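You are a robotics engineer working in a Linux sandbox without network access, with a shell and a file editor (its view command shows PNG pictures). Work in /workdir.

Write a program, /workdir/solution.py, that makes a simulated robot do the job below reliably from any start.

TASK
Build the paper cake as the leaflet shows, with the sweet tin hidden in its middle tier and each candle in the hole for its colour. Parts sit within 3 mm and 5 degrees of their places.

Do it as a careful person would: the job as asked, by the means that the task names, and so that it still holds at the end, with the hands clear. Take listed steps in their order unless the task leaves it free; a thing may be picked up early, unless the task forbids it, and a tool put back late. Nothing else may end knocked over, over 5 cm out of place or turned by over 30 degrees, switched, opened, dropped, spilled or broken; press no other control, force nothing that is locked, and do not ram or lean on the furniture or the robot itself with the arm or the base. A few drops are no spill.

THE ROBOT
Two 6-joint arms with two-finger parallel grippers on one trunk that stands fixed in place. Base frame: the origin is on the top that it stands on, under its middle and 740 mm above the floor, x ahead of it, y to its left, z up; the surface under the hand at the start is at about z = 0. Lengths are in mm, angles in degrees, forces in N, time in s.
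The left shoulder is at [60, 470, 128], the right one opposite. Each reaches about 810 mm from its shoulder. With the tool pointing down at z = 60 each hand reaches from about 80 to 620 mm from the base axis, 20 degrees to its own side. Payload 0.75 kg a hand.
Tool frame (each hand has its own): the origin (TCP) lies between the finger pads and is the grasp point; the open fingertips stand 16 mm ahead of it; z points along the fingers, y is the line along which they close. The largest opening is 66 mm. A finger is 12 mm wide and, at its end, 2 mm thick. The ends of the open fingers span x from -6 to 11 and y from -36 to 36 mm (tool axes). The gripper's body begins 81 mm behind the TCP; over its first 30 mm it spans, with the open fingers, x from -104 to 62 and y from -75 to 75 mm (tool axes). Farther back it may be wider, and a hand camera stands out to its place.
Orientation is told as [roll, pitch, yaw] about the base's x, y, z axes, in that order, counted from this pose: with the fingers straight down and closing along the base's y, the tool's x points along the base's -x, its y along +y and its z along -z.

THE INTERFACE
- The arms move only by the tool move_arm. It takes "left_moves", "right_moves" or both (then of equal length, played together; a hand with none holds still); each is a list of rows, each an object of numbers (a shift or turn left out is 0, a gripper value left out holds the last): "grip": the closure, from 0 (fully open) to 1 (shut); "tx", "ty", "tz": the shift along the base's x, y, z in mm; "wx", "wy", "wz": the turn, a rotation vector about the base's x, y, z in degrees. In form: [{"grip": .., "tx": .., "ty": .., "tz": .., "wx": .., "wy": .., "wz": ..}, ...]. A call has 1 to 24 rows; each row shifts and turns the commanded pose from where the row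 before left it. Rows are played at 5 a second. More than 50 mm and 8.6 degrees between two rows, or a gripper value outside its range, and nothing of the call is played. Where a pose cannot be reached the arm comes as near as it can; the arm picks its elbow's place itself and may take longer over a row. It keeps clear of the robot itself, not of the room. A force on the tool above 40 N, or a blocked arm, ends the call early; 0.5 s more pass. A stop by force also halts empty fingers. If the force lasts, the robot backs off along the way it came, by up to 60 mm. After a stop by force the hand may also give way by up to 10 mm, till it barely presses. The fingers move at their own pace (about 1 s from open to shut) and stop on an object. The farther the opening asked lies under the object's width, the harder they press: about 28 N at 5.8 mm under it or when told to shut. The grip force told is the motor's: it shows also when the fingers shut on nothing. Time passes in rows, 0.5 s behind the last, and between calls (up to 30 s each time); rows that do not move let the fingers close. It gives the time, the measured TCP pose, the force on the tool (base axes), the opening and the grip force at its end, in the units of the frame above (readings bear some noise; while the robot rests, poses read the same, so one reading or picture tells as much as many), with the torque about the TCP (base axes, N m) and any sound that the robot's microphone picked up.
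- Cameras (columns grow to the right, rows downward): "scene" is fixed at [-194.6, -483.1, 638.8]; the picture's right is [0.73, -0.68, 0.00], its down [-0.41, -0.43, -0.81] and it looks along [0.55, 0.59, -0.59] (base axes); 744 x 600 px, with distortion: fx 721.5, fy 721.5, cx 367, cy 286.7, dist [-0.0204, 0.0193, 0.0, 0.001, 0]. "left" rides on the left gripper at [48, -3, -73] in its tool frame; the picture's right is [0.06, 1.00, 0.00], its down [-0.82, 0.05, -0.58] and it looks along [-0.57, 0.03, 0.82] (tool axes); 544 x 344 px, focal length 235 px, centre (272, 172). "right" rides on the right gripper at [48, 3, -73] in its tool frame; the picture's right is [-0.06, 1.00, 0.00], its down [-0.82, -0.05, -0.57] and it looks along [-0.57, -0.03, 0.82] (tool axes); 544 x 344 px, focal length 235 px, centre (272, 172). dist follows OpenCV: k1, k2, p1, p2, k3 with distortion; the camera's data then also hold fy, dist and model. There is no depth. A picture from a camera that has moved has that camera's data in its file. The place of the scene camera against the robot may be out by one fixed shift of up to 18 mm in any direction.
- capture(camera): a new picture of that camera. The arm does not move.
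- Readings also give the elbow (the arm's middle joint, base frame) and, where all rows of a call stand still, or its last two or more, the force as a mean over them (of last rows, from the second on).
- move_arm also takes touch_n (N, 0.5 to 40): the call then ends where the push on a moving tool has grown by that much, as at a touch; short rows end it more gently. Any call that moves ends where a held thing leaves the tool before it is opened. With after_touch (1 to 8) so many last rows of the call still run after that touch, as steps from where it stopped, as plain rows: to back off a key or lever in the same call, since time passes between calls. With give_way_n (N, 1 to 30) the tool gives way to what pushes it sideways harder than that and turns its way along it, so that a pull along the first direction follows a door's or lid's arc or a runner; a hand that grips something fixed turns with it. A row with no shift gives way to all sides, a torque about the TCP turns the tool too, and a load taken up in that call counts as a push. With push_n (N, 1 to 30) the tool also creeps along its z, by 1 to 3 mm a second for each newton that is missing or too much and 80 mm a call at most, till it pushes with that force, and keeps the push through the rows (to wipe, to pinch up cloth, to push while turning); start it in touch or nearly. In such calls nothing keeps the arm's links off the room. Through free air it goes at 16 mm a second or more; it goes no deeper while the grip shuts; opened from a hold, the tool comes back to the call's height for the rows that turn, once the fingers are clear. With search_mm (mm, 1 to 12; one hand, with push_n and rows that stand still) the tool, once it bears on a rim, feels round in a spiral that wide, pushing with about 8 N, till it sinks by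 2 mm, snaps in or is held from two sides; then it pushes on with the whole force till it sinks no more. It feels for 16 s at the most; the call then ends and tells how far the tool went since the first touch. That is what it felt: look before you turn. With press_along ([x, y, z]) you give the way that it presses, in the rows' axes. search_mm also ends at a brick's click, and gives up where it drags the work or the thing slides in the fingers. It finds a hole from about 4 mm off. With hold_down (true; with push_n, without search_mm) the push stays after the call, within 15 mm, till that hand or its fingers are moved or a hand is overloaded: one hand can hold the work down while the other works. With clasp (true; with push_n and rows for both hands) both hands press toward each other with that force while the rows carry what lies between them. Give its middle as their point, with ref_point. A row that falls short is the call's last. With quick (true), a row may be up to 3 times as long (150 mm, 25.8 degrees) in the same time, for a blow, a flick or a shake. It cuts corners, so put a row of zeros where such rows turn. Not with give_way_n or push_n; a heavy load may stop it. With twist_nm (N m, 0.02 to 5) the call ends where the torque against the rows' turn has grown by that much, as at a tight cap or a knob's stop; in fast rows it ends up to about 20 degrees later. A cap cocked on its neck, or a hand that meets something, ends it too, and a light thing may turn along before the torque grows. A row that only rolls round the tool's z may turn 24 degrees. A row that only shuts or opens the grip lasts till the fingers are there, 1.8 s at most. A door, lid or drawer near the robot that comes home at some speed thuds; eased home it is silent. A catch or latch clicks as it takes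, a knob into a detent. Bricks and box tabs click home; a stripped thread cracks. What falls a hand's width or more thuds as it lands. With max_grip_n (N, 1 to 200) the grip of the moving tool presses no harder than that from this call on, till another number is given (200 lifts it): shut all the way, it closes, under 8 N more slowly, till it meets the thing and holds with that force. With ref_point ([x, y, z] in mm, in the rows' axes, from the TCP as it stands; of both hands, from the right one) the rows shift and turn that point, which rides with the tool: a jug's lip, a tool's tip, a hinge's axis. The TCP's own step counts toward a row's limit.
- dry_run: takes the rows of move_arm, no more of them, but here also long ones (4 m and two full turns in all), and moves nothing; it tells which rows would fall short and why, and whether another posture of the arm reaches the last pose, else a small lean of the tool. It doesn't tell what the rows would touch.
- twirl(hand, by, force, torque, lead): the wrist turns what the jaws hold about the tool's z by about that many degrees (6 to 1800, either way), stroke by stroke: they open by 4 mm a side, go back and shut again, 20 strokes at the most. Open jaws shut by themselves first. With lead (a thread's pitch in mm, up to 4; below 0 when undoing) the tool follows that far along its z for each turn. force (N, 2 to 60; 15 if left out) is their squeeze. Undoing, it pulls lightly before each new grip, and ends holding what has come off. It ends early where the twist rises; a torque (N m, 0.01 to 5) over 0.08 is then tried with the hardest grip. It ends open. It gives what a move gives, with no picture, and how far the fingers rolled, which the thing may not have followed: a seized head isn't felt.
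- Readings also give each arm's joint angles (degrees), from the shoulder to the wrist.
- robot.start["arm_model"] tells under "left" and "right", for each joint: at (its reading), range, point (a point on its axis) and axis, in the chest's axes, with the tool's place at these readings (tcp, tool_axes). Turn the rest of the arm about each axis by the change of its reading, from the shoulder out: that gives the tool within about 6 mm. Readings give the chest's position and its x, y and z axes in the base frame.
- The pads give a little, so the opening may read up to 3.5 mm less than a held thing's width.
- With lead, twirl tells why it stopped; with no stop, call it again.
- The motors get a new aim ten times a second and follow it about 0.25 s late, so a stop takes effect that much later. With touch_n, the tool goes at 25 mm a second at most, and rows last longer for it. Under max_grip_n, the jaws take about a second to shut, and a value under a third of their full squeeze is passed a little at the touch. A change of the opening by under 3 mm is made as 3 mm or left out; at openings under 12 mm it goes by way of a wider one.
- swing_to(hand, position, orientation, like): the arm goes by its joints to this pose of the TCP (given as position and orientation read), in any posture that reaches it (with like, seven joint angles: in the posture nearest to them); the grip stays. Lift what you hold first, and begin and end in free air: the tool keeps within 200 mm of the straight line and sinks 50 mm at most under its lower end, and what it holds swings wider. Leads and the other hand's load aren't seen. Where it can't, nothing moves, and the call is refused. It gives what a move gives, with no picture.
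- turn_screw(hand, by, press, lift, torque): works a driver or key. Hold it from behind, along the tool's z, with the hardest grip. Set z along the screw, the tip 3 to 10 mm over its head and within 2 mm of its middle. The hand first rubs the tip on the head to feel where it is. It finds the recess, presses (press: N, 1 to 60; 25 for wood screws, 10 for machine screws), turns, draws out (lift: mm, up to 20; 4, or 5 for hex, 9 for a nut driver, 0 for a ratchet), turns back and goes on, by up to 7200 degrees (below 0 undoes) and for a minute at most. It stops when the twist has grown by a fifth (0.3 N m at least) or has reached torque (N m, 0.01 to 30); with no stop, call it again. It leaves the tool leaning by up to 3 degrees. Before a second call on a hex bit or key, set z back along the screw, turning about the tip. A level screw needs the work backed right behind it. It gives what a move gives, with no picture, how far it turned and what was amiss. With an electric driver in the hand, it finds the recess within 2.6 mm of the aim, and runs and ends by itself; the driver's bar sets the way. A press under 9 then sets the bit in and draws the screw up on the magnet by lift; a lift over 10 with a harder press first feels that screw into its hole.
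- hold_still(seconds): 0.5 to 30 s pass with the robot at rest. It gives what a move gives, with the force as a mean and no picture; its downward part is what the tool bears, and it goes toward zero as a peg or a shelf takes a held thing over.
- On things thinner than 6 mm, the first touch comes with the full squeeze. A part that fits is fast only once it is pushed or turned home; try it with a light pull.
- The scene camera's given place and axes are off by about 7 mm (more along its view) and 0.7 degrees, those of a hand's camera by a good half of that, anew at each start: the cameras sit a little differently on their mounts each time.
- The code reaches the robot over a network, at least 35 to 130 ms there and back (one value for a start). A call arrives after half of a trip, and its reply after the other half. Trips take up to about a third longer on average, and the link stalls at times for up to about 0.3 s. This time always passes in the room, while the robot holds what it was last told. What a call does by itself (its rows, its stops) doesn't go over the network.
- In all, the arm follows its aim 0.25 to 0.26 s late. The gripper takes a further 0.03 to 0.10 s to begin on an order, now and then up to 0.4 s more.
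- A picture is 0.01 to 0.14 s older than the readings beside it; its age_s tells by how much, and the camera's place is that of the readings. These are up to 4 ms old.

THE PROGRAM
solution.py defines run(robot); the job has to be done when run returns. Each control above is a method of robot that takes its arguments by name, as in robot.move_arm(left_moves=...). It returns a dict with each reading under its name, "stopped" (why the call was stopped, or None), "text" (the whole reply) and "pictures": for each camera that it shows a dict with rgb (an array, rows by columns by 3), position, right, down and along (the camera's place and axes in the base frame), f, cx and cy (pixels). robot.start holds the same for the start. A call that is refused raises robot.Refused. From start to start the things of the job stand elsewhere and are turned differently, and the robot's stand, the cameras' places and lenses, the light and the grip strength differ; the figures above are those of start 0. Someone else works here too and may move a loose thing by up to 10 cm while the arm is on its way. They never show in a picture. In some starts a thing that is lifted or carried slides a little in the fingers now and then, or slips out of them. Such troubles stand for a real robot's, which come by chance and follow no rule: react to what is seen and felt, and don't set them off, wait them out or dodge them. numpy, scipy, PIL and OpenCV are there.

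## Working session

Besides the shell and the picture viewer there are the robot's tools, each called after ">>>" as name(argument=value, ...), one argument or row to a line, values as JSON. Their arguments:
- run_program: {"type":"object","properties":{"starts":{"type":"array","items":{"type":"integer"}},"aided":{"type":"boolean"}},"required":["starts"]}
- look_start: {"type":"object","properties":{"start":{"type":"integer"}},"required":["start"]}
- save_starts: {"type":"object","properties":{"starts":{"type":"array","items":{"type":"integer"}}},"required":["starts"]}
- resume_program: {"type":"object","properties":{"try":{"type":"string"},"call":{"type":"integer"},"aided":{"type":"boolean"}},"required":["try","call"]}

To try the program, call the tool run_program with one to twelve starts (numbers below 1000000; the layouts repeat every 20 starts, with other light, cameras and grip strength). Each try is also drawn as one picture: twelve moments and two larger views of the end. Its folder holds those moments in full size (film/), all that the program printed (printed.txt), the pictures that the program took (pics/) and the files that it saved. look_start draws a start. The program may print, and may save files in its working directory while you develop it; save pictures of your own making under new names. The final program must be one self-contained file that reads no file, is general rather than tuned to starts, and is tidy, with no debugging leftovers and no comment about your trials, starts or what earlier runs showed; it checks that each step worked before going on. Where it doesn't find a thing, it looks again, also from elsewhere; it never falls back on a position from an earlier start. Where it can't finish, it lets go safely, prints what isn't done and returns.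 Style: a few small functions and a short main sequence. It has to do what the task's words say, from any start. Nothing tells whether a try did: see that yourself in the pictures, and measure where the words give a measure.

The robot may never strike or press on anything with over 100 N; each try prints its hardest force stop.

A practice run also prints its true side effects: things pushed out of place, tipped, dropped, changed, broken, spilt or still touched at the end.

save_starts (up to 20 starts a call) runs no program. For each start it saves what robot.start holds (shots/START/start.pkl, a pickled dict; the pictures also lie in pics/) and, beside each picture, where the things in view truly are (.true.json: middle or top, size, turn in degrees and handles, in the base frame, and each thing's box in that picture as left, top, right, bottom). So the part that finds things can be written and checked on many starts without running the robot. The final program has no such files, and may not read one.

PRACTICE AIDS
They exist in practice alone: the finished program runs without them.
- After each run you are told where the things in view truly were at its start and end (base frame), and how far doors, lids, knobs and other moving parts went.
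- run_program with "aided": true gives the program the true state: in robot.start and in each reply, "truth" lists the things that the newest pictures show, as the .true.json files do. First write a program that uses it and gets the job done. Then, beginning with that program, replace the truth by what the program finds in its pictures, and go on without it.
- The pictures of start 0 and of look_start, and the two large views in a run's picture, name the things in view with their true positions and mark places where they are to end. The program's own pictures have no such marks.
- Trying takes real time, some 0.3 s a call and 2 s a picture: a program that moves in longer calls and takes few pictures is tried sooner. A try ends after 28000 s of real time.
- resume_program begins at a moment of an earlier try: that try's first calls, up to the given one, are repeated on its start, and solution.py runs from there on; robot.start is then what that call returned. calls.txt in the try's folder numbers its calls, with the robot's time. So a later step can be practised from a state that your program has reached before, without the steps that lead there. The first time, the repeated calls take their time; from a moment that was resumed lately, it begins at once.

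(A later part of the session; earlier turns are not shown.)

```bash
cd /workdir && cat src/e_room.py src/f_calib.py src/g_survey.py
```

```text
# ---------------------------------------------------------------- moving through the room

HOVER = 45  # how far a hand comes down and goes up in a straight line


class Room:
    """The two arms and all that is known to stand on the table."""

    def __init__(self, robot):
        self.arms = Arm(robot, "left"), Arm(robot, "right")
        self.things = [Thing(TRUNK, np.eye(4))]
        self.floor = 100.0  # free moves stay above this height; it is lowered once the table has been surveyed
        self.pictures, self.cake = [], None

    def load(self, arm):
        return next((thing for thing in self.things if thing.carrier is arm), None)

    def all(self, shape):
        return [thing for thing in self.things if thing.shape is shape]

    def other(self, arm):
        return self.arms[arm is self.arms[0]]

    def gaps(self, arm, joints, opening, things, alone=False):
        """The free room around each ball of an arm and its load, up to 35 mm, for rows of joints."""
        load = self.load(arm)
        carried = apply(load.local, load.shape.hull) if load in things else np.zeros((0, 3))
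        centres, radii = arm.body(joints, opening, carried)
        x, y, z = np.moveaxis(centres, -1, 0)
        gaps = np.min([distance([thing for thing in things if thing is not load], centres, 80),
                       z - self.floor * (not alone), 590 - np.abs(y), 660 - x, x + 160], 0)
        if not alone:
            balls, sizes = self.other(arm).balls()
            if self.load(self.other(arm)):
                balls, sizes = np.vstack([balls, balls - HOVER * UP]), np.tile(sizes, 2)
            near = ((centres > balls.min(0) - 150) & (centres < balls.max(0) + 150)).all(-1)
            gaps[near] = np.minimum(gaps[near], (cdist(centres[near], balls) - sizes - 15).min(1))
        return np.minimum(gaps - radii, 35)

    def ways_out(self, arm, joints):
        """Postures above and behind a posture."""
        pose = arm.tool(joints)
        back = unit((arm.shoulder - pose[:3, 3]) * [1, 1, 0])
        shifts = np.array([40 * UP, 90 * UP, 160 * UP, 60 * UP + 40 * back, 120 * UP + 70 * back, 180 * UP + 130 * back,
                           -70 * pose[:3, 2]])
        ways = arm.solve(shifted(pose, shifts))
        return ways[arm.reaches(ways)]

    def travel(self, arm, goal):
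        """Takes an arm to a posture by the roomiest short way, slowly where things are near."""
        nodes = np.vstack([arm.joints, goal, self.ways_out(arm, arm.joints), self.ways_out(arm, goal), parked(arm)])
        pairs = np.triu_indices(len(nodes), 1)
        counts = 10 + (np.abs(nodes[pairs[0]] - nodes[pairs[1]]) @ [14, 14, 10, 6, 6, 3]).astype(int)
        paths = np.vstack([np.linspace(nodes[a], nodes[b], count) for a, b, count in zip(*pairs, counts)])
        gaps = self.gaps(arm, paths, arm.opening, self.things).min(1)
        steps = np.r_[strides(arm.tool(paths)), 0]
        steps[counts.cumsum() - 1] = 0
        worst = gaps - 0.3 * np.minimum(steps, 40) - min(gaps[0] - 3, gaps[counts[0] - 1] - 3, 0)
        costs = np.zeros((len(nodes), len(nodes)))
        costs[pairs] = 15 + np.add.reduceat(steps * (1 + (12 / np.maximum(worst, 0.1)) ** 3), counts.cumsum() - counts)
        total, before = dijkstra(costs, False, 1, True)
        if total[0] > 1e6:
            raise Trouble(f"no free way for the {arm.side} arm")
        route = [0]
        while route[-1] != 1:
            route.append(before[route[-1]])
        path = np.vstack([np.linspace(nodes[a], nodes[b], 40) for a, b in zip(route, route[1:])])
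        gaps = self.gaps(arm, path, arm.opening, self.things).min(1)
        arm.follow(path, np.clip(0.9 * gaps, 5, 29))

    def park(self, arm):
        if np.abs(arm.joints - parked(arm)).max() > 0.1:
            self.travel(arm, parked(arm))

    def vantages(self, arm, point, span, ignore=None):
        """Postures with a clear look at a point from about span away, and the direction of each look."""
        count = 4000
        heading = np.arctan2(*(point - arm.shoulder)[1::-1])
        turns = leaning(heading + RANDOM.uniform(-1.9, 1.9, count), RANDOM.uniform(-0.2, 1.2, count),
                        RANDOM.vonmises(0, 0.8, count))
        camera = to_pose(arm.errors[6:12]) @ arm.mount
        looks = turns @ camera[:3, :3] @ unit(np.array([0, -0.24, 1]))
        eyes = point - looks * span * RANDOM.uniform(0.85, 1.25, (count, 1))
        joints = arm.solve(frame(turns, eyes - turns @ camera[:3, 3]))
        keep = arm.reaches(joints, 0.03) & (looks[:, 2] < -0.3)
        keep[keep] = ~hidden([thing for thing in self.things if thing is not ignore], point, eyes[keep], 8)
        balls, radii = self.other(arm).balls()
        before = np.clip((point - balls) @ looks.T, 0, span)
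        keep &= (norm((point - balls)[:, None] - before[..., None] * looks, axis=-1).T > radii).all(1)
        keep[keep] = self.gaps(arm, joints[keep], WIDEST, self.things).min(1) > 20
        return joints[keep], looks[keep]

    def view(self, arm, point, span, count, ignore=None, steep=0.7, unlike=np.zeros((0, 3))):
        """Pictures of a point along lines that cross each other, and the directions in unlike, at wide angles."""
        if not self.load(self.other(arm)):
            self.park(self.other(arm))
        for further in (1, 1.3, 1.7, 2.2):
            joints, looks = self.vantages(arm, point, span * further, ignore)
            if len(joints) > 15:
                break
        pictures = []
        for _ in range(count if len(joints) else 0):
            crossing = norm(np.cross(looks[:, None], unlike), axis=-1).min(1, initial=0.9)
            best = np.argmax(2 * crossing - np.abs(looks[:, 2] + steep) - 0.1 * norm(joints - arm.joints, axis=1))
            self.travel(arm, joints[best])
            if arm.opening < WIDEST - 3:
                arm.open_to(WIDEST)
            pictures.append(arm.look())
            unlike = np.vstack([unlike, looks[best]])
        return pictures

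    def nearer_arm(self, point):
        return min(self.arms, key=lambda arm: norm(arm.shoulder - point))


def parked(arm):
    side = np.sign(arm.shoulder[1])
    return arm.solve(frame(leaning(-0.4 * side, 0), arm.shoulder + [250, -70 * side, 140]))


# ---------------------------------------------------------------- calibration on the cake

Sighting = namedtuple("Sighting", "arm joints cake_in_camera weight")
ERROR_DOUBT = np.array([2.0, 1.0, 1.0, 3.0, 3.0, 3.0, 0.3, 0.3, 0.3, 5.0, 4.0, 5.5, 0.4, 0.4, 0.01, 2.5, 2.5, 1.5])


def sight_cake(picture):
    """The cake's pose as this one picture shows it, or None."""
    best = max((fit(Thing(CAKE, guess), [picture], [], [4, 4, 4, 15, 15, 15], (12, 8, 4, 2, 2))
                for guess in guess_cake(picture)), key=lambda found: found.count)
    if best.count < 60 or best.share < 0.55:
        return None
    spread = 2 * np.linalg.inv(best.information + 1e-3 * np.eye(6)) + np.diag([0.03] * 3 + [0.15] * 3) ** 2
    return Sighting(picture.arm, picture.joints, inverse(picture.camera) @ best.pose,
                    np.linalg.cholesky(np.linalg.inv(spread)).T)


def calibrate(arms, sightings, cake):
    """Fits both arms' errors and the cake's place to all sightings. Returns the cake's pose."""
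    def cake_at(values):
        return frame(spin(2, np.radians(values[0])), [*values[1:], 0])

    def misses(values):
        found = np.zeros((len(sightings), 6))
        for k, (arm, rows, joints, seen) in enumerate(groups):
            if rows:
                found[rows] = to_six(inverse(cake_at(values[36:])) @ arm.camera(joints, values[18 * k:18 * k + 18]) @ seen)
        return (weights @ found[..., None])[..., 0]

    groups = []
    for arm in arms:
        rows = [k for k, sighting in enumerate(sightings) if sighting.arm is arm]
        groups.append((arm, rows, np.array([sightings[k].joints for k in rows]),
                       np.array([sightings[k].cake_in_camera for k in rows])))
    weights = np.array([sighting.weight for sighting in sightings])
    values = np.r_[arms[0].errors, arms[1].errors, np.degrees(np.arctan2(cake[1, 0], cake[0, 0])), cake[:2, 3]]
    prior = 1 / np.r_[ERROR_DOUBT, ERROR_DOUBT, 1e4, 1e4, 1e4] ** 2
    for scale in (1000, 30, 5, 4, 4):
        miss = misses(values)
        slope = np.stack([(misses(values + 1e-3 * step) - miss).ravel() / 1e-3 for step in np.eye(39)], 1)
        weighted = slope.T / np.repeat(1 + (miss ** 2).sum(1) / scale ** 2, 6)
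        values = values - np.linalg.solve(weighted @ slope + np.diag(prior), weighted @ miss.ravel() + prior * values)
    arms[0].errors, arms[1].errors = values[:18], values[18:36]
    calibrate.miss = miss
    return cake_at(values[36:])


def find_cake_first(room):
    """A rough place for the cake, seen with either hand from high above the middle of the table."""
    for x, y in ((350, 0), (250, 100), (450, -100), (250, -100), (450, 100)):
        for arm in room.arms:
            for picture in room.view(arm, np.array([x, y, 50.0]), 330, 1):
                sighting = sight_cake(picture)
                if sighting:
                    return picture.camera @ sighting.cake_in_camera
    raise Trouble("the cake base is nowhere to be seen")


def learn_arms(room, cake):
    """Looks at the cake from postures as unlike as can be, and fits the arms' errors to what is seen."""
    sightings = []
    for arm in room.arms:
        room.park(room.other(arm))
        postures, _ = room.vantages(arm, cake.middle + 15 * UP, 230, cake)
        novelty, enough = np.full(len(postures), np.inf), len(sightings) + 10
        for _ in range(16):
            novelty = np.minimum(novelty, norm((postures - arm.joints) * [4, 2, 2, 2, 2, 0.6], axis=1))
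            room.travel(arm, postures[novelty.argmax()])
            room.pictures.append(arm.look())
            sighting = sight_cake(room.pictures[-1])
            if sighting:
                sightings.append(sighting)
                cake.put(calibrate(room.arms, sightings, cake.pose))
            if len(sightings) == enough:
                break
    return sightings


# ---------------------------------------------------------------- finding the things

def wall_at(x):
    return frame(spin(2, -np.pi / 2) @ spin(0, np.radians(-30)), [x, 0, 0])


def survey(room):
    """Pictures of the whole working area, from new places each time."""
    pictures = []
    for arm in room.arms:
        for x, y in ((420, 330), (260, 330), (210, 150), (380, 190)):
            pictures += room.view(arm, np.array([x, y * np.sign(arm.shoulder[1]), 20]), 250, 2, steep=0.8)
    return pictures


def likely(find):
    return find.share > 0.27 and find.covered > 0.1


def take_stock(room, shapes):
    """Puts a thing into the room for each of the shapes, looking again while any is missing."""
    for _ in range(3):
        room.pictures += survey(room)
        for shape in dict.fromkeys(shapes):
            for find in recognise(shape, room.pictures, room.things) if len(room.all(shape)) < shapes.count(shape) else []:
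                known, found = room.all(shape), Thing(shape, find.pose)
                if likely(find) and len(known) < shapes.count(shape) and all(
                        norm(other.middle - found.middle) > shape.size for other in known):
                    room.things.append(found)
        if all(len(room.all(shape)) == shapes.count(shape) for shape in shapes):
            break


def get_to_know(room):
    """Finds the cake, learns the arms' errors on it, and then finds everything else."""
    wall = Thing(BACK_WALL, wall_at(470))
    room.things.append(wall)
    room.cake = Thing(CAKE, level(find_cake_first(room)))
    room.things.append(room.cake)
    wall.put(wall_at(max(470, room.cake.middle[0] + 110)))
    learn_arms(room, room.cake)
    take_stock(room, [DRUM, TOP_TIER, LID, TIN, STAR, *[ROSE] * 4, *CANDLES.values(), TRAY, TRAY])
    for tray in room.all(TRAY):
        if sum(norm(thing.middle - tray.middle) < 150 for thing in room.things if thing.shape in CANDLES.values()) > 2:
            tray.shape = RACK_TRAY
    wall.put(wall_at(15 + max(apply(thing.pose, thing.shape.hull)[:, 0].max() for thing in room.things if thing is not wall)))
    room.floor = 30


def seek(room, thing):
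    """Searches for a thing that is not where it was: first around that place, then everywhere."""
    others, pictures = [other for other in room.things if other is not thing], []
    for search in range(3):
        pictures += survey(room) if search else room.view(room.nearer_arm(thing.middle), thing.middle * [1, 1, 0.3], 260, 4)
        for find in recognise(thing.shape, pictures, others):
            if likely(find):
                return thing.put(find.pose)
    raise Trouble(f"the {thing.shape.name} is nowhere to be seen")


def examine(room, arm, thing):
    """Looks closely at a thing, and corrects its pose and those of its neighbours."""
    pictures = room.view(arm, thing.middle, 105 + 1.3 * thing.shape.size, 3, thing)
    others = [other for other in room.things if other is not thing]
    for other in others:
        if other.carrier is None and len(other.shape.edges) and distance([other], thing.middle[None], 80)[0] < 60:
            doubt = [3, 3, 3, 3, 3, 3] if other.shape is ROSE else [0.1, 0.1, 1, 2, 2, 0.5]
            fitted = fit(other, pictures, room.things, doubt)
            if fitted.share > 0.4 and fitted.count > 30:
                other.put(fitted.pose)
    find = max(assess(thing.shape, thing.pose, pictures, others), identify(thing.shape, thing.middle, pictures, others),
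               key=lambda find: find.score)
    note("examine", thing, find)
    if not likely(find):
        seek(room, thing)
        raise Trouble(f"the {thing.shape.name} had moved")
    thing.put(find.pose)
```

```bash
cd /workdir && cat src/h_plan.py src/i_handle.py src/y_main.py
```

```text
# ---------------------------------------------------------------- choosing grips and ways

SPARE, LET_GO = 10, 6  # how much wider than a thing the fingers open to take it and to leave it
HOP_COST = 2.0
Seat = namedtuple("Seat", "pose depth base", defaults=[0, None])  # depth: how far it slides in past the rim of base
Hop = namedtuple("Hop", "arm grip seat next_arm")


def opened(hold, spare):
    return np.clip(hold.width + spare, 13, WIDEST)


def sample_grips(thing):
    """Tool poses in the thing's frame. If it is held already, the first is the present one."""
    hold, count = thing.shape.hold, 4000
    most_lean = 1.25 if tilt(thing.pose) < 15 else np.pi
    turns = leaning(0, RANDOM.uniform(-most_lean, most_lean, count))
    middles = np.c_[np.zeros(count), hold.offset * RANDOM.choice([-1, 1], count), RANDOM.uniform(hold.low, hold.high, count)]
    grips = frame(turns, middles - RANDOM.uniform(-3, 12, (count, 1)) * turns[..., 2])
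    grips = grips[looseness(hold, grips) < 2][:int(190 * most_lean ** 1.5)]
    if isinstance(thing.carrier, Arm):
        grips[0] = inverse(thing.local)
    return grips


def looseness(hold, grips):
    """A cost for each grip that grows as less of the thing lies on the pads."""
    heights = np.arange(hold.low, hold.high, 0.5)
    x, _, z = np.moveaxis(apply(inverse(grips), heights[:, None] * UP), -1, 0)
    length = 0.5 * ((z < 14) & (z > -15) & (np.abs(x) < 9.5 - 0.35 * z)).sum(-1)
    return (10 / (length + 0.1)) ** 2


def awkwardness(room, arm, thing, pose, grips, spare):
    """A cost for each grip and yaw with the thing at a pose: it grows as the hand comes nearer to anything."""
    hold = thing.shape.hold
    tools = pose @ frame(spin(2, hold.yaws)) @ grips[:, None]
    others = [other for other in room.things if other is not thing]
    opening = opened(hold, spare)
    ease = np.where(tools[..., 2, 2] < -0.3, 2.5, 0)
    keep = ease > 0
    tips = apply(tools[keep], [[x, side * (opening / 2 + 1), 15] for x in (-4, 4) for side in (1, -1)])
    ease[keep] *= np.minimum(distance(others, tips, 3), tips[..., 2]).min(1) > 1.5
    for height in (0, HOVER, 20):
        keep = ease > 0.3
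        ease[keep] *= arm.reaches(arm.solve(shifted(tools[keep], height * UP)), 0.05)
        keep = ease > 0.3
        joints = arm.solve(shifted(tools[keep], height * UP))
        centres, radii = arm.body(joints, opening)
        clear = (distance([Thing(thing.shape, pose)], centres, 50) - radii).min(1) > 1.5
        gaps = room.gaps(arm, joints, opening, others, alone=True)
        ease[keep] = np.minimum(ease[keep], clear * (gaps / (2.5 + 0.3 * radii)).min(1))
    return np.where(ease > 0.3, (0.8 / np.maximum(ease, 0.3)) ** 2 + 0.6 * (1 + tools[..., 2, 2]), np.inf)


def resting_places(room, thing, seat):
    """Places where a thing can be left for the other hand, or for another grip."""
    if thing.shape is STAR:
        return [seat._replace(pose=seat.pose @ frame(spin(2, yaw))) for yaw in np.radians([30, 60, 90, 120, 150])]
    spots = np.c_[RANDOM.uniform([120, -260], [420, 260], (600, 2)), np.full(600, 5)]
    room_there = distance([other for other in room.things if other is not thing], spots, 80) - np.ptp(thing.shape.hull[:, 0]) / 2
    merit = np.where(room_there > 22, 2.5 * room_there - norm(spots - [260, 0, 0], axis=1), -np.inf)
    turns = [(0, 0)] + [(yaw, 90) for yaw in range(0, 360, 45) if tilt(thing.pose) > 30] + [(0, 180)] * int(tilt(thing.pose) > 135)
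    places = []
    while len(places) < 4 * len(turns) and merit.max() > -np.inf:
        spot = spots[merit.argmax()]
        places += [Seat(pose) for pose in resting(thing.shape, np.array([[*spot[:2], 0, *turn] for turn in turns]))]
        merit[norm(spots - spot, axis=1) < 55] = -np.inf
    return places


def plan(room, thing, seat):
    """The first hop of the easiest way to bring a thing to its seat, if need be by way of resting places."""
    grips = sample_grips(thing)
    loose = looseness(thing.shape.hold, grips)
    stations, tables = [Seat(thing.pose), seat], []
    for last_chance in (False, True):
        stations += resting_places(room, thing, seat) if last_chance else []
        tables += [[awkwardness(room, arm, thing, station.pose, grips, LET_GO if station is seat else SPARE) for arm in room.arms]
                   for station in stations[len(tables):]]
        easiest = np.min(tables, -1)  # by station, arm and grip
        if isinstance(thing.carrier, Arm):
            easiest[0] = np.inf
            easiest[0, room.arms.index(thing.carrier), 0] = loose[0] = 0
        hops = easiest[:, None] + easiest + loose + HOP_COST
        total, onward = dijkstra(np.minimum(hops.min((2, 3)), 1e6).T, True, 1, True)
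        if total[0] < 2.2 * HOP_COST:
            break
    if total[0] >= 1e6:
        raise Trouble(f"no way to bring the {thing.shape.name} to its place")
    stop = onward[0]
    side, grip = np.unravel_index(hops[0, stop].argmin(), hops.shape[2:])
    taken, left = (frame(spin(2, thing.shape.hold.yaws[tables[k][side][grip].argmin()])) for k in (0, stop))
    if isinstance(thing.carrier, Arm):
        taken = np.eye(4)
    next_side = side if stop == 1 else hops[stop, onward[stop]].min(1).argmin()
    plan.info = (total[0], stop, onward[stop], easiest[0, side, grip], easiest[stop, side, grip], loose[grip])
    return Hop(room.arms[side], taken @ grips[grip], stations[stop]._replace(pose=stations[stop].pose @ left @ inverse(taken)),
               room.arms[next_side])


# ---------------------------------------------------------------- taking and leaving things

GRIP_FORCE = 14


def confirm(room, arm, thing):
    """One more look, to be sure that the thing has not moved."""
    fitted = fit(thing, [arm.look()], room.things, [2, 2, 2, 2, 2, 2], (5, 3, 2))
    note("confirm", thing, fitted)
    if fitted.share < 0.15 or norm(apply(fitted.pose, thing.shape.middle) - thing.middle) > 4:
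        raise Trouble(f"the {thing.shape.name} is not where it was")


def holds(arm, thing):
    return -4.5 < arm.opening - thing.shape.hold.width < 3 and arm.opening > 1


def pick(room, arm, thing, grip):
    target = thing.pose @ grip
    room.park(room.other(arm))
    arm.open_to(opened(thing.shape.hold, SPARE))
    room.travel(arm, arm.solve(shifted(target, HOVER * UP)))
    confirm(room, arm, thing)
    for height in (min(HOVER - 8, sunk_into(thing, target) + 4), 0):
        arm.line(shifted(target, height * UP), 5)
        arm.settle(shifted(target, height * UP), np.zeros(3), 0.6)
    arm.open_to(0, max_grip_n=GRIP_FORCE)
    note("gripped", thing, arm.opening, to_six(inverse(target) @ arm.pose))
    if not holds(arm, thing):
        raise Trouble(f"the fingers missed the {thing.shape.name}")
    thing.put(arm.pose @ inverse(grip), arm)
    arm.line(shifted(arm.pose, HOVER * UP), 5)


def sunk_into(thing, tool):
    """How far the fingertips of a tool lie below the top of a thing."""
    return apply(thing.pose, thing.shape.hull)[:, 2].max() - apply(tool, [[-5, 0, 16], [5, 0, 16]])[:, 2].min()


def measure_held(room, arm, thing, base, pictures):
    """Finds how the held thing lies against the base that it is to go on, whatever the arms' errors are."""
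    for picture in pictures:
        for landmark, doubt in ((room.cake, [0.2, 0.2, 0.7, 2, 2, 1]), (base or room.cake, [0.05] * 3 + [0.5] * 3)):
            seen = fit(landmark, [picture], room.things, doubt, (5, 3, 2), frame(place=thing.pose[:3, 3]))
            if seen.count > 20 and seen.share > 0.3:
                picture.correction = landmark.pose @ inverse(seen.pose) @ picture.correction
    slips = arm.pose @ to_pose(RANDOM.normal(size=(800, 6)) * [0, 12, 0, 4, 0, 5]) @ thing.local
    guesses = thing.pose, slips[cover(thing.shape, slips, pictures).argmax()]
    others = [other for other in room.things if other is not thing]
    fitted = max((fit(Thing(thing.shape, guess), pictures, others, [1, 5, 1, 3, 1, 3], (6, 3, 2, 2), arm.pose)
                  for guess in guesses), key=lambda fitted: fitted.count)
    note("held", thing, fitted, pictures)
    if fitted.share < 0.15:
        raise Trouble(f"cannot see how the {thing.shape.name} lies in the hand")
    thing.put(fitted.pose, arm)


def lower(arm, most):
    """Lowers the hand in small steps till something holds it up."""
    start = arm.pose
    for depth in np.arange(3, most + 3, 3):
        arm.line(shifted(start, -depth * UP), 2, touching=True)
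        note("lower", depth, arm.pose[:3, 3] - start[:3, 3])
        if arm.pose[2, 3] - (start[2, 3] - depth) > 2.5:
            break
    arm.line(arm.pose, 2)


def set_down(room, arm, thing, seat):
    def above(height):
        return shifted(seat.pose, height * UP) @ inverse(thing.local)

    helper = room.other(arm)
    room.park(helper)
    room.travel(arm, arm.solve(above(HOVER)))
    pictures = room.view(helper, seat.pose[:3, 3] + (seat.depth + 12) * UP, 190, 1, thing, 0.5, arm.pose[:3, [0, 2]].T)
    measure_held(room, arm, thing, seat.base, pictures + [arm.look()])
    for attempt in range(8):
        arm.line(above(seat.depth + 12), 5)
        arm.line(above(seat.depth + 5), 3)
        measure_held(room, arm, thing, seat.base, [helper.look(), arm.look()])
        aside = 0.45 * attempt ** 0.5 * spin(2, 2.4 * attempt)[:, 0]
        arm.settle(shifted(above(seat.depth + 2.5), aside), thing.local[:3, 3], 0.2 if seat.depth else 1)
        note("settled", to_six(inverse(seat.pose) @ thing.pose))
        lower(arm, seat.depth + 8)
        note("lowered", to_six(inverse(seat.pose) @ thing.pose))
        if not seat.depth or thing.pose[2, 3] < seat.pose[2, 3] + seat.depth - 3:
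            break
    else:
        raise Trouble(f"the {thing.shape.name} does not go in")
    let_go(arm, thing, LET_GO if seat.base else SPARE)


def let_go(arm, thing, spare):
    thing.put(thing.pose)
    arm.open_to(opened(thing.shape.hold, spare))
    arm.line(shifted(arm.pose, HOVER * UP), 5)


def recover(room, thing):
    """After trouble: opens hands that hold nothing and lifts both hands clear."""
    for arm in room.arms:
        if thing.carrier is arm and not holds(arm, thing):
            thing.put(thing.pose)
        if not room.load(arm) and arm.opening < opened(thing.shape.hold, LET_GO) - 2:
            arm.open_to(opened(thing.shape.hold, SPARE))
        if room.gaps(arm, arm.joints[None], arm.opening, room.things).min() < 8:
            arm.line(shifted(arm.pose, 30 * UP), 4)


def in_place(thing, seat):
    off = inverse(seat.pose) @ thing.pose
    yaw = np.degrees(np.arcsin(abs(off[1, 0]))) * (thing.shape is STAR)
    note("in place?", thing, apply(off, thing.shape.middle) - thing.shape.middle, tilt(off), yaw)
    return norm(apply(off, thing.shape.middle) - thing.shape.middle) < 2.3 and max(tilt(off), yaw) < 4.2


def bring(room, thing, seat_now):
    """Takes a thing to its seat, hop by hop, till a close look shows it there."""
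    arm = room.nearer_arm(thing.middle)
    for _ in range(8):
        try:
            if not isinstance(thing.carrier, Arm):
                examine(room, arm, thing)
                if in_place(thing, seat_now()):
                    thing.put(thing.pose, room.cake)
                    return True
            hop = plan(room, thing, seat_now())
            note("plan", thing, hop, plan.info)
            if hop.arm is arm and thing.carrier is not arm:
                pick(room, arm, thing, hop.grip)
            if thing.carrier is hop.arm:
                set_down(room, hop.arm, thing, hop.seat)
                arm = hop.next_arm
            else:
                arm = hop.arm
        except Trouble as trouble:
            print(trouble)
            recover(room, thing)
    return False


# ---------------------------------------------------------------- the job

def steps(room):
    """The leaflet's steps: a shape, the shape that it goes on, where on that, and how deep it slides in."""
    yield TIN, CAKE, BOSS_TOP * UP, 0
    yield DRUM, CAKE, TIER_TOP * UP, BOSS_TOP - TIER_TOP
    yield LID, DRUM, 36 * UP, 6
    yield TOP_TIER, LID, 10 * UP, 14
    yield STAR, TOP_TIER, 14 * UP, 24
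    for paint, hole in CANDLE_HOLES.items():
        yield CANDLES[paint], CAKE, hole - 14 * UP, 14
    for hole in sorted(ROSE_HOLES, key=lambda hole: -apply(room.cake.pose, hole)[1]):
        yield ROSE, CAKE, hole - 8.3 * UP, 8.3


def build(room):
    for shape, base_shape, place, depth in steps(room):
        base = room.all(base_shape)[0]
        thing = max((thing for thing in room.all(shape) if thing.carrier is None), key=lambda thing: tilt(thing.pose))
        if not bring(room, thing, lambda: Seat(frame(room.cake.pose[:3, :3], apply(base.pose, place)), depth, base)):
            raise Trouble(f"the {shape.name} is not in its place")


def run(robot):
    room = Room(robot)
    try:
        get_to_know(room)
        build(room)
    except Trouble as trouble:
        print("Not done:", trouble)
    for arm in room.arms:
        room.park(arm)
```

```bash
cd /workdir && ls runs | tail -8 && cat runs/011_start0/notes.txt | cut -c1-200 | head -150
```

```text
008_start11
008_start12
008_start13
008_start27
009_start11
010_start13
011_start0
011_start4
[123 #39] examine sweet tin c0.46 s0.66 t0.3 mid[410.  393.9  16.4] moved[ 0.1 -0.1  0.3]
[123 #39] in place? sweet tin [-346.23  -13.01  -60.59] 0.3 0.0
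[123 #39] plan sweet tin left lean1 z21 to[395.  48.  68.] t0 [    3.5     1.  -9999.      0.2     0.2     1.1]
[127 #40] confirm sweet tin s0.88 n28 d[-0.4  1.4 -0.  -0.6 -0.1  0.9] tip[-0.79 -0.14  0.93]
[132 #40] gripped sweet tin 46.8 [-0.61 -0.25  0.09  0.59  0.72  1.25]
[138 #42] held sweet tin s0.36 n24 d[ 1.  -4.9 -0.  -1.9  1.7  5.5] tip[-2.8  -2.88 -5.35] #41:[ 0.2 -0.4  0.1] #42:[-0.2 -0.5  0. ]
[142 #44] held sweet tin s0.42 n28 d[ 1.1  0.1  0.   0.3  0.3 -1.2] tip[0.16 0.29 1.18] #43:[0.4 0.2 0.7] #44:[-0.   0.4 -0. ]
[143 #44] settled [ 0.08  0.26 -0.07 -0.34  0.23  2.21]
[144 #44] lower 3 [ 1.07  0.58 -1.66]
[145 #44] lower 6 [ 0.86  1.06 -6.34]
[146 #44] lower 9 [ 1.36  1.04 -8.06]
[147 #44] lowered [ 0.87  0.58  0.13 -1.99  0.15 -4.79]
[158 #47] examine sweet tin c0.42 s0.71 t0.6 mid[396.8  50.6  75.6] moved[0.1 2.1 3.4]
[158 #47] in place? sweet tin [-3.15  1.54 -1.19] 0.6 0.0
[158 #47] plan sweet tin left lean-3 z22 to[395.  48.  68.] t0 [    3.7     1.  -9999.      0.2     0.1     1.4]
[161 #48] confirm sweet tin s0.91 n29 d[ 0.1  0.4  0.  -0.2  0.2 -0.2] tip[-0.27  0.25 -0.25]
[174 #48] gripped sweet tin 42.5 [ 0.16  0.43 -0.11  0.88  0.87  5.2 ]
[179 #50] held sweet tin s0.39 n25 d[-0.1  4.7 -0.1 -6.3  0.5 -3.3] tip[3.18 3.42 2.94] #49:[-0.  -0.4 -0. ] #50:[0.5 0.5 0.9]
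[183 #52] held sweet tin s0.48 n29 d[-0.1 -2.7  0.   5.1 -0.4 -1.7] tip[-2.98 -2.99  1.9 ] #51:[0.2 0.3 0.3] #52:[ 0.2 -0.1 -0.1]
[185 #52] settled [-0.02  0.03 -0.26  0.29  0.    2.15]
[186 #52] lower 3 [ 0.26  0.78 -2.8 ]
[187 #52] lower 6 [ 0.25  1.18 -3.78]
[188 #52] lower 9 [ 1.15 -0.03 -4.04]
[189 #52] lowered [-0.13  0.21  0.23  1.28 -0.56 -1.19]
[201 #55] examine sweet tin c0.53 s0.84 t0.5 mid[396.1  47.3  75.7] moved[-0.3 -0.8  0.1]
[201 #55] in place? sweet tin [ 0.11  1.26 -1.2 ] 0.5 0.0
[209 #58] examine drum c0.44 s0.84 t0.1 mid[422.9 251.3  29.1] moved[-0.4  0.1  0.2]
[209 #58] in place? drum [-205.43   11.4   -52.02] 0.1 0.0
[209 #58] plan drum left lean-1 z31 to[395.  47.  60.] t0 [    2.4     1.  -9999.      0.1     0.1     0.2]
[214 #59] confirm drum s0.99 n66 d[ 0.3  0.  -0.   0.2  0.1 -0.1] tip[ 0.19  0.21 -0.09]
[218 #59] gripped drum 2.3 [ 0.36  0.15  0.17  0.21 -0.31 -0.23]
[224 #61] held drum s0.86 n116 d[ 0.  -0.   0.1  4.  -0.4 -0.5] tip[-4.    0.98  0.6 ] #60:[-0.3 -0.4 -0.2] #61:[-0.9 -0.2  0.8]
[228 #63] held drum s0.72 n115 d[-0.   0.  -0.1 -0.9  0.2  0.4] tip[ 0.9  -0.14 -0.46] #62:[-0.7 -0.  -0.4] #63:[-0.1 -0.4  0.2]
[233 #63] settled [-0.65  2.7  -0.05 -0.33  0.32  9.27]
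[234 #63] lower 3.0 [ 1.29 -1.31 -0.28]
[235 #63] lowered [-1.43  2.19  0.03  1.66 -3.35 12.04]
[239 #65] held drum s0.73 n115 d[ 0.  -0.   0.   0.2  0.2  0.3] tip[-0.11  0.29 -0.28] #64:[-1.6  0.7 -1.1] #65:[-0.2 -0.2 -0.1]
[244 #65] settled [-0.28 -0.67 -0.35  0.37  0.45 10.64]
[245 #65] lower 3.0 [-0.43 -0.92 -2.75]
[246 #65] lower 6.0 [-0.54 -1.03 -5.65]
[247 #65] lower 9.0 [-0.64 -0.55 -9.98]
[248 #65] lower 12.0 [ -0.15  -0.95 -10.4 ]
[249 #65] lower 15.0 [  0.25  -0.86 -11.74]
[250 #65] lowered [-0.5  -0.45 -0.4  -0.47 -0.03  0.05]
[261 #68] examine drum c0.31 s0.89 t0.2 mid[394.9  47.   80.9] moved[ 0.7 -0.3 -0.3]
[261 #68] in place? drum [ 0.71 -0.29 -0.18] 0.1 0.0
[269 #71] examine lid c2.86 s0.91 t0.1 mid[289.2 260.8  20. ] moved[-0.5 -0.6  0.4]
[269 #71] in place? lid [-204.58 -122.62  -88.08] 0.2 0.0
[269 #71] plan lid left lean4 z28 to[395.  47.  96.] t0 [    3.2     1.  -9999.      0.1     0.1     1. ]
[273 #72] confirm lid s0.91 n58 d[ 0.2 -0.1  0.   0.4 -0.6  0.1] tip[ 0.39 -0.54  0.06]
[284 #72] gripped lid 34.7 [-0.48 -0.28 -1.1   0.08  0.52  1.  ]
[291 #74] held lid s0.55 n63 d[-2.  -0.4  0.1  1.  -1.8  0.4] tip[-0.59 -0.91 -0.44] #73:[ 0.3 -0.  -0.2] #74:[-0.5 -1.1 -0.3]
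[295 #76] held lid s0.46 n54 d[-0.2  0.1  0.  -0.7  0.8 -0.1] tip[0.47 0.95 0.1 ] #75:[ 0.4  1.  -0. ] #76:[-0.   0.  -0.3]
[300 #76] settled [ 0.36  0.85  0.16 -0.62  0.12  8.23]
[301 #76] lower 3 [-0.21 -1.11 -0.86]
[302 #76] lower 6 [-0.23 -0.73 -4.63]
[303 #76] lower 9 [-0.05 -0.65 -7.65]
[304 #76] lower 12 [ 0.05 -0.56 -9.05]
[305 #76] lowered [ 0.45  1.35  0.19 -1.64  0.13  0.46]
[318 #79] examine lid c1.85 s0.81 t0.3 mid[394.9  47.2 107.1] moved[-0.2  1.5 -1.3]
[318 #79] in place? lid [-0.12 -0.01 -0.63] 0.2 0.0
[326 #82] examine top tier c1.09 s0.86 t0.3 mid[297.9 373.1  27.3] moved[-1.2 -5.   0.3]
[326 #82] in place? top tier [-317.06 -123.08  -96.68] 0.3 0.0
[326 #82] plan top tier left lean8 z24 to[395.  47. 105.] t0 [    2.4     1.  -9999.      0.1     0.1     0.1]
[329 #83] confirm top tier s0.72 n55 d[ 0.2 -0.7 -0.   0.2  0.3 -0.4] tip[ 0.4   0.37 -0.41]
[338 #83] gripped top tier 52.3 [ 0.33 -0.68  0.18 -1.18  0.06  1.26]
[343 #85] held top tier s0.58 n83 d[-0.4  0.6  0.1  1.5 -0.1 -1.9] tip[-1.89 -0.77  1.64] #84:[ 0.2 -0.1  0.5] #85:[-0.3 -0.3  0.5]
[347 #87] held top tier s0.52 n74 d[ 0.  -0.7 -0.   0.1  0.3  0.2] tip[ 0.08  0.41 -0.27] #86:[0.4 0.2 1.1] #87:[-0.3  0.1  0.1]
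[352 #87] settled [-0.7   0.16  0.55  0.45  0.15 16.97]
[353 #87] lower 3 [ 0.71 -1.1   0.25]
[354 #87] lowered [-1.29  0.14  0.67  0.69 -2.19 17.58]
[358 #89] held top tier s0.54 n76 d[ 0.2  0.6 -0.  -0.2  0.2 -0.2] tip[-0.09  0.05  0.21] #88:[-0.   0.9  1.4] #89:[-0.3  0.2  0.4]
[363 #89] settled [ 1.52 -2.89  0.25 -0.43  2.05 14.88]
[364 #89] lower 3 [ 0.53 -1.3  -0.97]
[365 #89] lower 6 [ 0.15 -2.   -1.88]
[366 #89] lowered [ 0.14 -2.93  0.3  -1.43 -2.41 15.77]
[370 #91] held top tier s0.51 n72 d[-0.1 -0.3  0.  -0.4 -0.1  0.4] tip[ 0.57  0.15 -0.32] #90:[-0.2  1.7  0.9] #91:[ 0.2  0.3 -0. ]
[375 #91] settled [-0.65  0.14  0.26  0.09 -1.87 16.29]
[376 #91] lower 3 [ 0.6  -0.31 -1.51]
[377 #91] lower 6 [ 0.71 -0.31 -1.66]
[378 #91] lowered [-0.94 -0.27  0.41  1.77 -1.82 17.66]
[382 #93] held top tier s0.55 n79 d[ 0.1  0.5 -0.   0.1 -0.3 -0.3] tip[-0.12 -0.42  0.3 ] #92:[-0.4  1.9  0.7] #93:[ 0.1 -0.   0.4]
[387 #93] settled [-0.69 -0.68  0.04  1.85 -0.91 18.54]
[388 #93] lower 3 [ 0.31 -0.4  -1.03]
[389 #93] lower 6 [ 0.61 -0.61 -3.44]
[390 #93] lowered [-1.19 -0.18 -0.04  1.22 -2.01 18.54]
[394 #95] held top tier s0.49 n70 d[-0.5 -0.7  0.1  0.4 -1.   0.4] tip[ 0.37 -0.76 -0.42] #94:[-0.4  2.  -0.2] #95:[ 0.5 -0.8 -0.4]
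[399 #95] settled [ 1.2  -2.93  0.19  0.08 -1.3  14.45]
[400 #95] lower 3 [-0.47 -0.4  -0.72]
[401 #95] lower 6 [-0.56 -0.3  -1.05]
[402 #95] lowered [ 0.81 -3.15  0.22 -1.08 -1.19 15.31]
[406 #97] held top tier s0.55 n78 d[ 0.1  1.1 -0.  -0.1 -0.1  0.3] tip[-0.2  -0.26 -0.24] #96:[-0.8  2.1 -0.3] #97:[ 0.4 -1.  -0.4]
[411 #97] settled [ 0.59 -3.39  0.28  0.34 -0.92 15.04]
[412 #97] lower 3 [ 0.5  -0.7   0.37]
[413 #97] lowered [ 0.19 -3.37 -0.29  0.33 -2.73 16.46]
[417 #99] held top tier s0.53 n75 d[ 0.  -0.3  0.   0.1  0.   0. ] tip[-0.   -0.   -0.03] #98:[-0.9  2.2 -0.4] #99:[ 0.4 -1.  -0.4]
[422 #99] settled [-0.14  0.04 -0.46  1.11  1.79 17.43]
[423 #99] lower 3 [ 0.71 -0.61 -2.94]
[424 #99] lower 6 [ 1.21 -1.32 -4.17]
[425 #99] lower 9 [ 0.72 -1.32 -5.19]
[426 #99] lowered [-1.13 -0.09 -0.43  1.42 -1.4  14.81]
[430 #101] held top tier s0.55 n77 d[-0.   0.2  0.   0.2 -0.  -0.2] tip[-0.31 -0.19  0.2 ] #100:[-1.4  2.3 -0.5] #101:[ 0.2 -1.2 -0.2]
[435 #101] settled [ 0.06 -0.38  0.28 -0.07  0.58 17.41]
[436 #101] lower 3 [ 1.02 -1.2   0.23]
[437 #101] lowered [-0.73 -0.59  0.15  0.53 -2.18 19.01]
[437 #101] TROUBLE the top tier does not go in
[437 #101] plan top tier left lean9 z23 to[395.  47. 105.] t0 [    2.1     1.  -9999.      0.      0.1     0. ]
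[442 #103] held top tier s0.49 n69 d[-0.3 -0.8  0.1 -0.6  0.8 -1. ] tip[1.14 0.31 1.1 ] #102:[ 0.3 -0.3 -0.6] #103:[ 0.1 -0.4  0.4]
[446 #105] held top tier s0.47 n67 d[ 0.1 -0.3 -0.   0.2 -0.4  0.7] tip[-0.21 -0.37 -0.69] #104:[0.6 0.4 0.3] #105:[-0.1 -0.7 -0.5]
[451 #105] settled [ 0.15 -0.45 -0.33 -0.16 -0.2  16.16]
[452 #105] lower 3 [-0.72 -0.52 -2.63]
[453 #105] lower 6 [-0.93 -0.44 -5.91]
[454 #105] lower 9 [-0.64 -0.75 -7.83]
[455 #105] lower 12 [ -0.36  -0.37 -11.72]
[456 #105] lower 15 [ -0.78   0.31 -15.01]
[457 #105] lower 18 [ -0.08  -0.3  -15.83]
[458 #105] lower 21 [ -0.08  -0.52 -16.47]
[459 #105] lowered [-0.53 -0.57 -0.02 -0.3  -1.56  1.58]
[471 #108] examine top tier c1.07 s0.79 t0.9 mid[394.   46.5 124.2] moved[ 0.2  0.1 -1.5]
[471 #108] in place? top tier [ 0.54 -0.3  -0.08] 0.9 0.0
[481 #111] examine star c0.64 s0.59 t0.2 mid[ 442.6 -303.5   45.4] moved[ 0.1 -0.1  0.2]
[481 #111] in place? star [ 344.92   76.08 -111.17] 0.3 4.0
[481 #111] plan star right lean29 z55 to[394.  46. 119.] t0 [    2.7     1.  -9999.      0.2     0.2     0.3]
[486 #112] confirm star s0.50 n25 d[ 0.  -0.1 -0.6 -0.1  0.5  0.3] tip[-0.02  0.5   0.32]
[496 #112] gripped star 7.4 [ 0.04 -0.05  0.05  0.52 -0.1   1.89]
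[502 #114] held star s0.46 n73 d[ 0.1  1.7 -0.1 -1.3  0.5 -0.4] tip[-0.4  -0.71  0.82] #113:[-1.2 -0.4  0.7] #114:[-0.3  0.1  0.5]
[506 #116] held star s0.47 n75 d[-0.  -0.   0.1  0.4 -0.2 -0.2] tip[ 0.1  -0.4   0.02] #115:[-1.8 -0.3 -0.1] #116:[-0.2 -0.1  0.2]
[511 #116] settled [ 0.35 -0.81  0.17  0.28  0.13 28.04]
[512 #116] lower 3 [1.34 1.07 0.89]
[513 #116] lowered [-0.18 -1.56  0.    3.49 -2.44 31.6 ]
[517 #118] held star s0.41 n66 d[0.  0.5 0.1 0.3 0.2 1.3] tip[-0.24 -0.12 -1.31] #117:[-2.8 -0.3 -2.2] #118:[-0.4  0.1  0. ]
[522 #118] settled [-0.06  0.58  0.18  0.53  0.07 25.45]
[523 #118] lower 3 [0.83 1.76 1.79]
[524 #118] lowered [-0.64 -0.57 -0.03  5.09 -2.08 32.37]
[528 #120] held star s0.45 n72 d[ 0.1 -0.8  0.2  0.2 -0.2 -0.3] tip[0.3  0.42 0.22] #119:[-3.5 -0.5 -3.2] #120:[-0.1  0.2 -0.1]
[533 #120] settled [ 0.16 -0.58  0.05 -1.26  0.43 25.32]
[534 #120] lower 3 [ 0.42  0.39 -0.42]
[535 #120] lowered [ 0.17 -0.67 -0.15 -0.46  0.07 25.42]
[539 #122] held star s0.42 n67 d[-0.   0.1 -0.2 -0.3  0.  -0.8] tip[-0.01 -0.16  0.81] #121:[-4.1 -0.8 -3.5] #122:[-0.2 -0.1 -0.2]
[544 #122] settled [-0.24  0.17  0.22  0.93  0.05 23.92]
[545 #122] lower 3 [ 0.43  0.49 -0.39]
[546 #122] lowered [-0.44 -0.35  0.02  2.56 -1.05 24.18]
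[550 #124] held star s0.45 n71 d[ 0.   0.  -0.1  1.6  0.6 -0.8] tip[-0.7  -1.72 -0.11] #123:[-5.  -2.3 -3.8] #124:[-0.8 -1.2 -0.3]
[555 #124] settled [ 0.12  0.15  0.13 -0.34  1.56 23.8 ]
[556 #124] lower 3 [-0.29  0.29  0.21]
[557 #124] lowered [ 0.14 -0.05  0.12  0.21  1.98 24.34]
[561 #126] held star s0.42 n66 d[-0.3 -1.  -0.2 -0.1 -1.6 -0.5] tip[1.46 0.63 0.52] #125:[-4.7 -1.5 -3.5] #126:[ 0.6 -1.  -0.2]
[566 #126] settled [ 0.49 -0.69  0.17 -0.59 -1.05 25.79]
[567 #126] lower 3 [0.63 0.98 0.3 ]
[568 #126] lowered [ 0.28 -1.2  -0.    1.39 -1.7  26.93]
```

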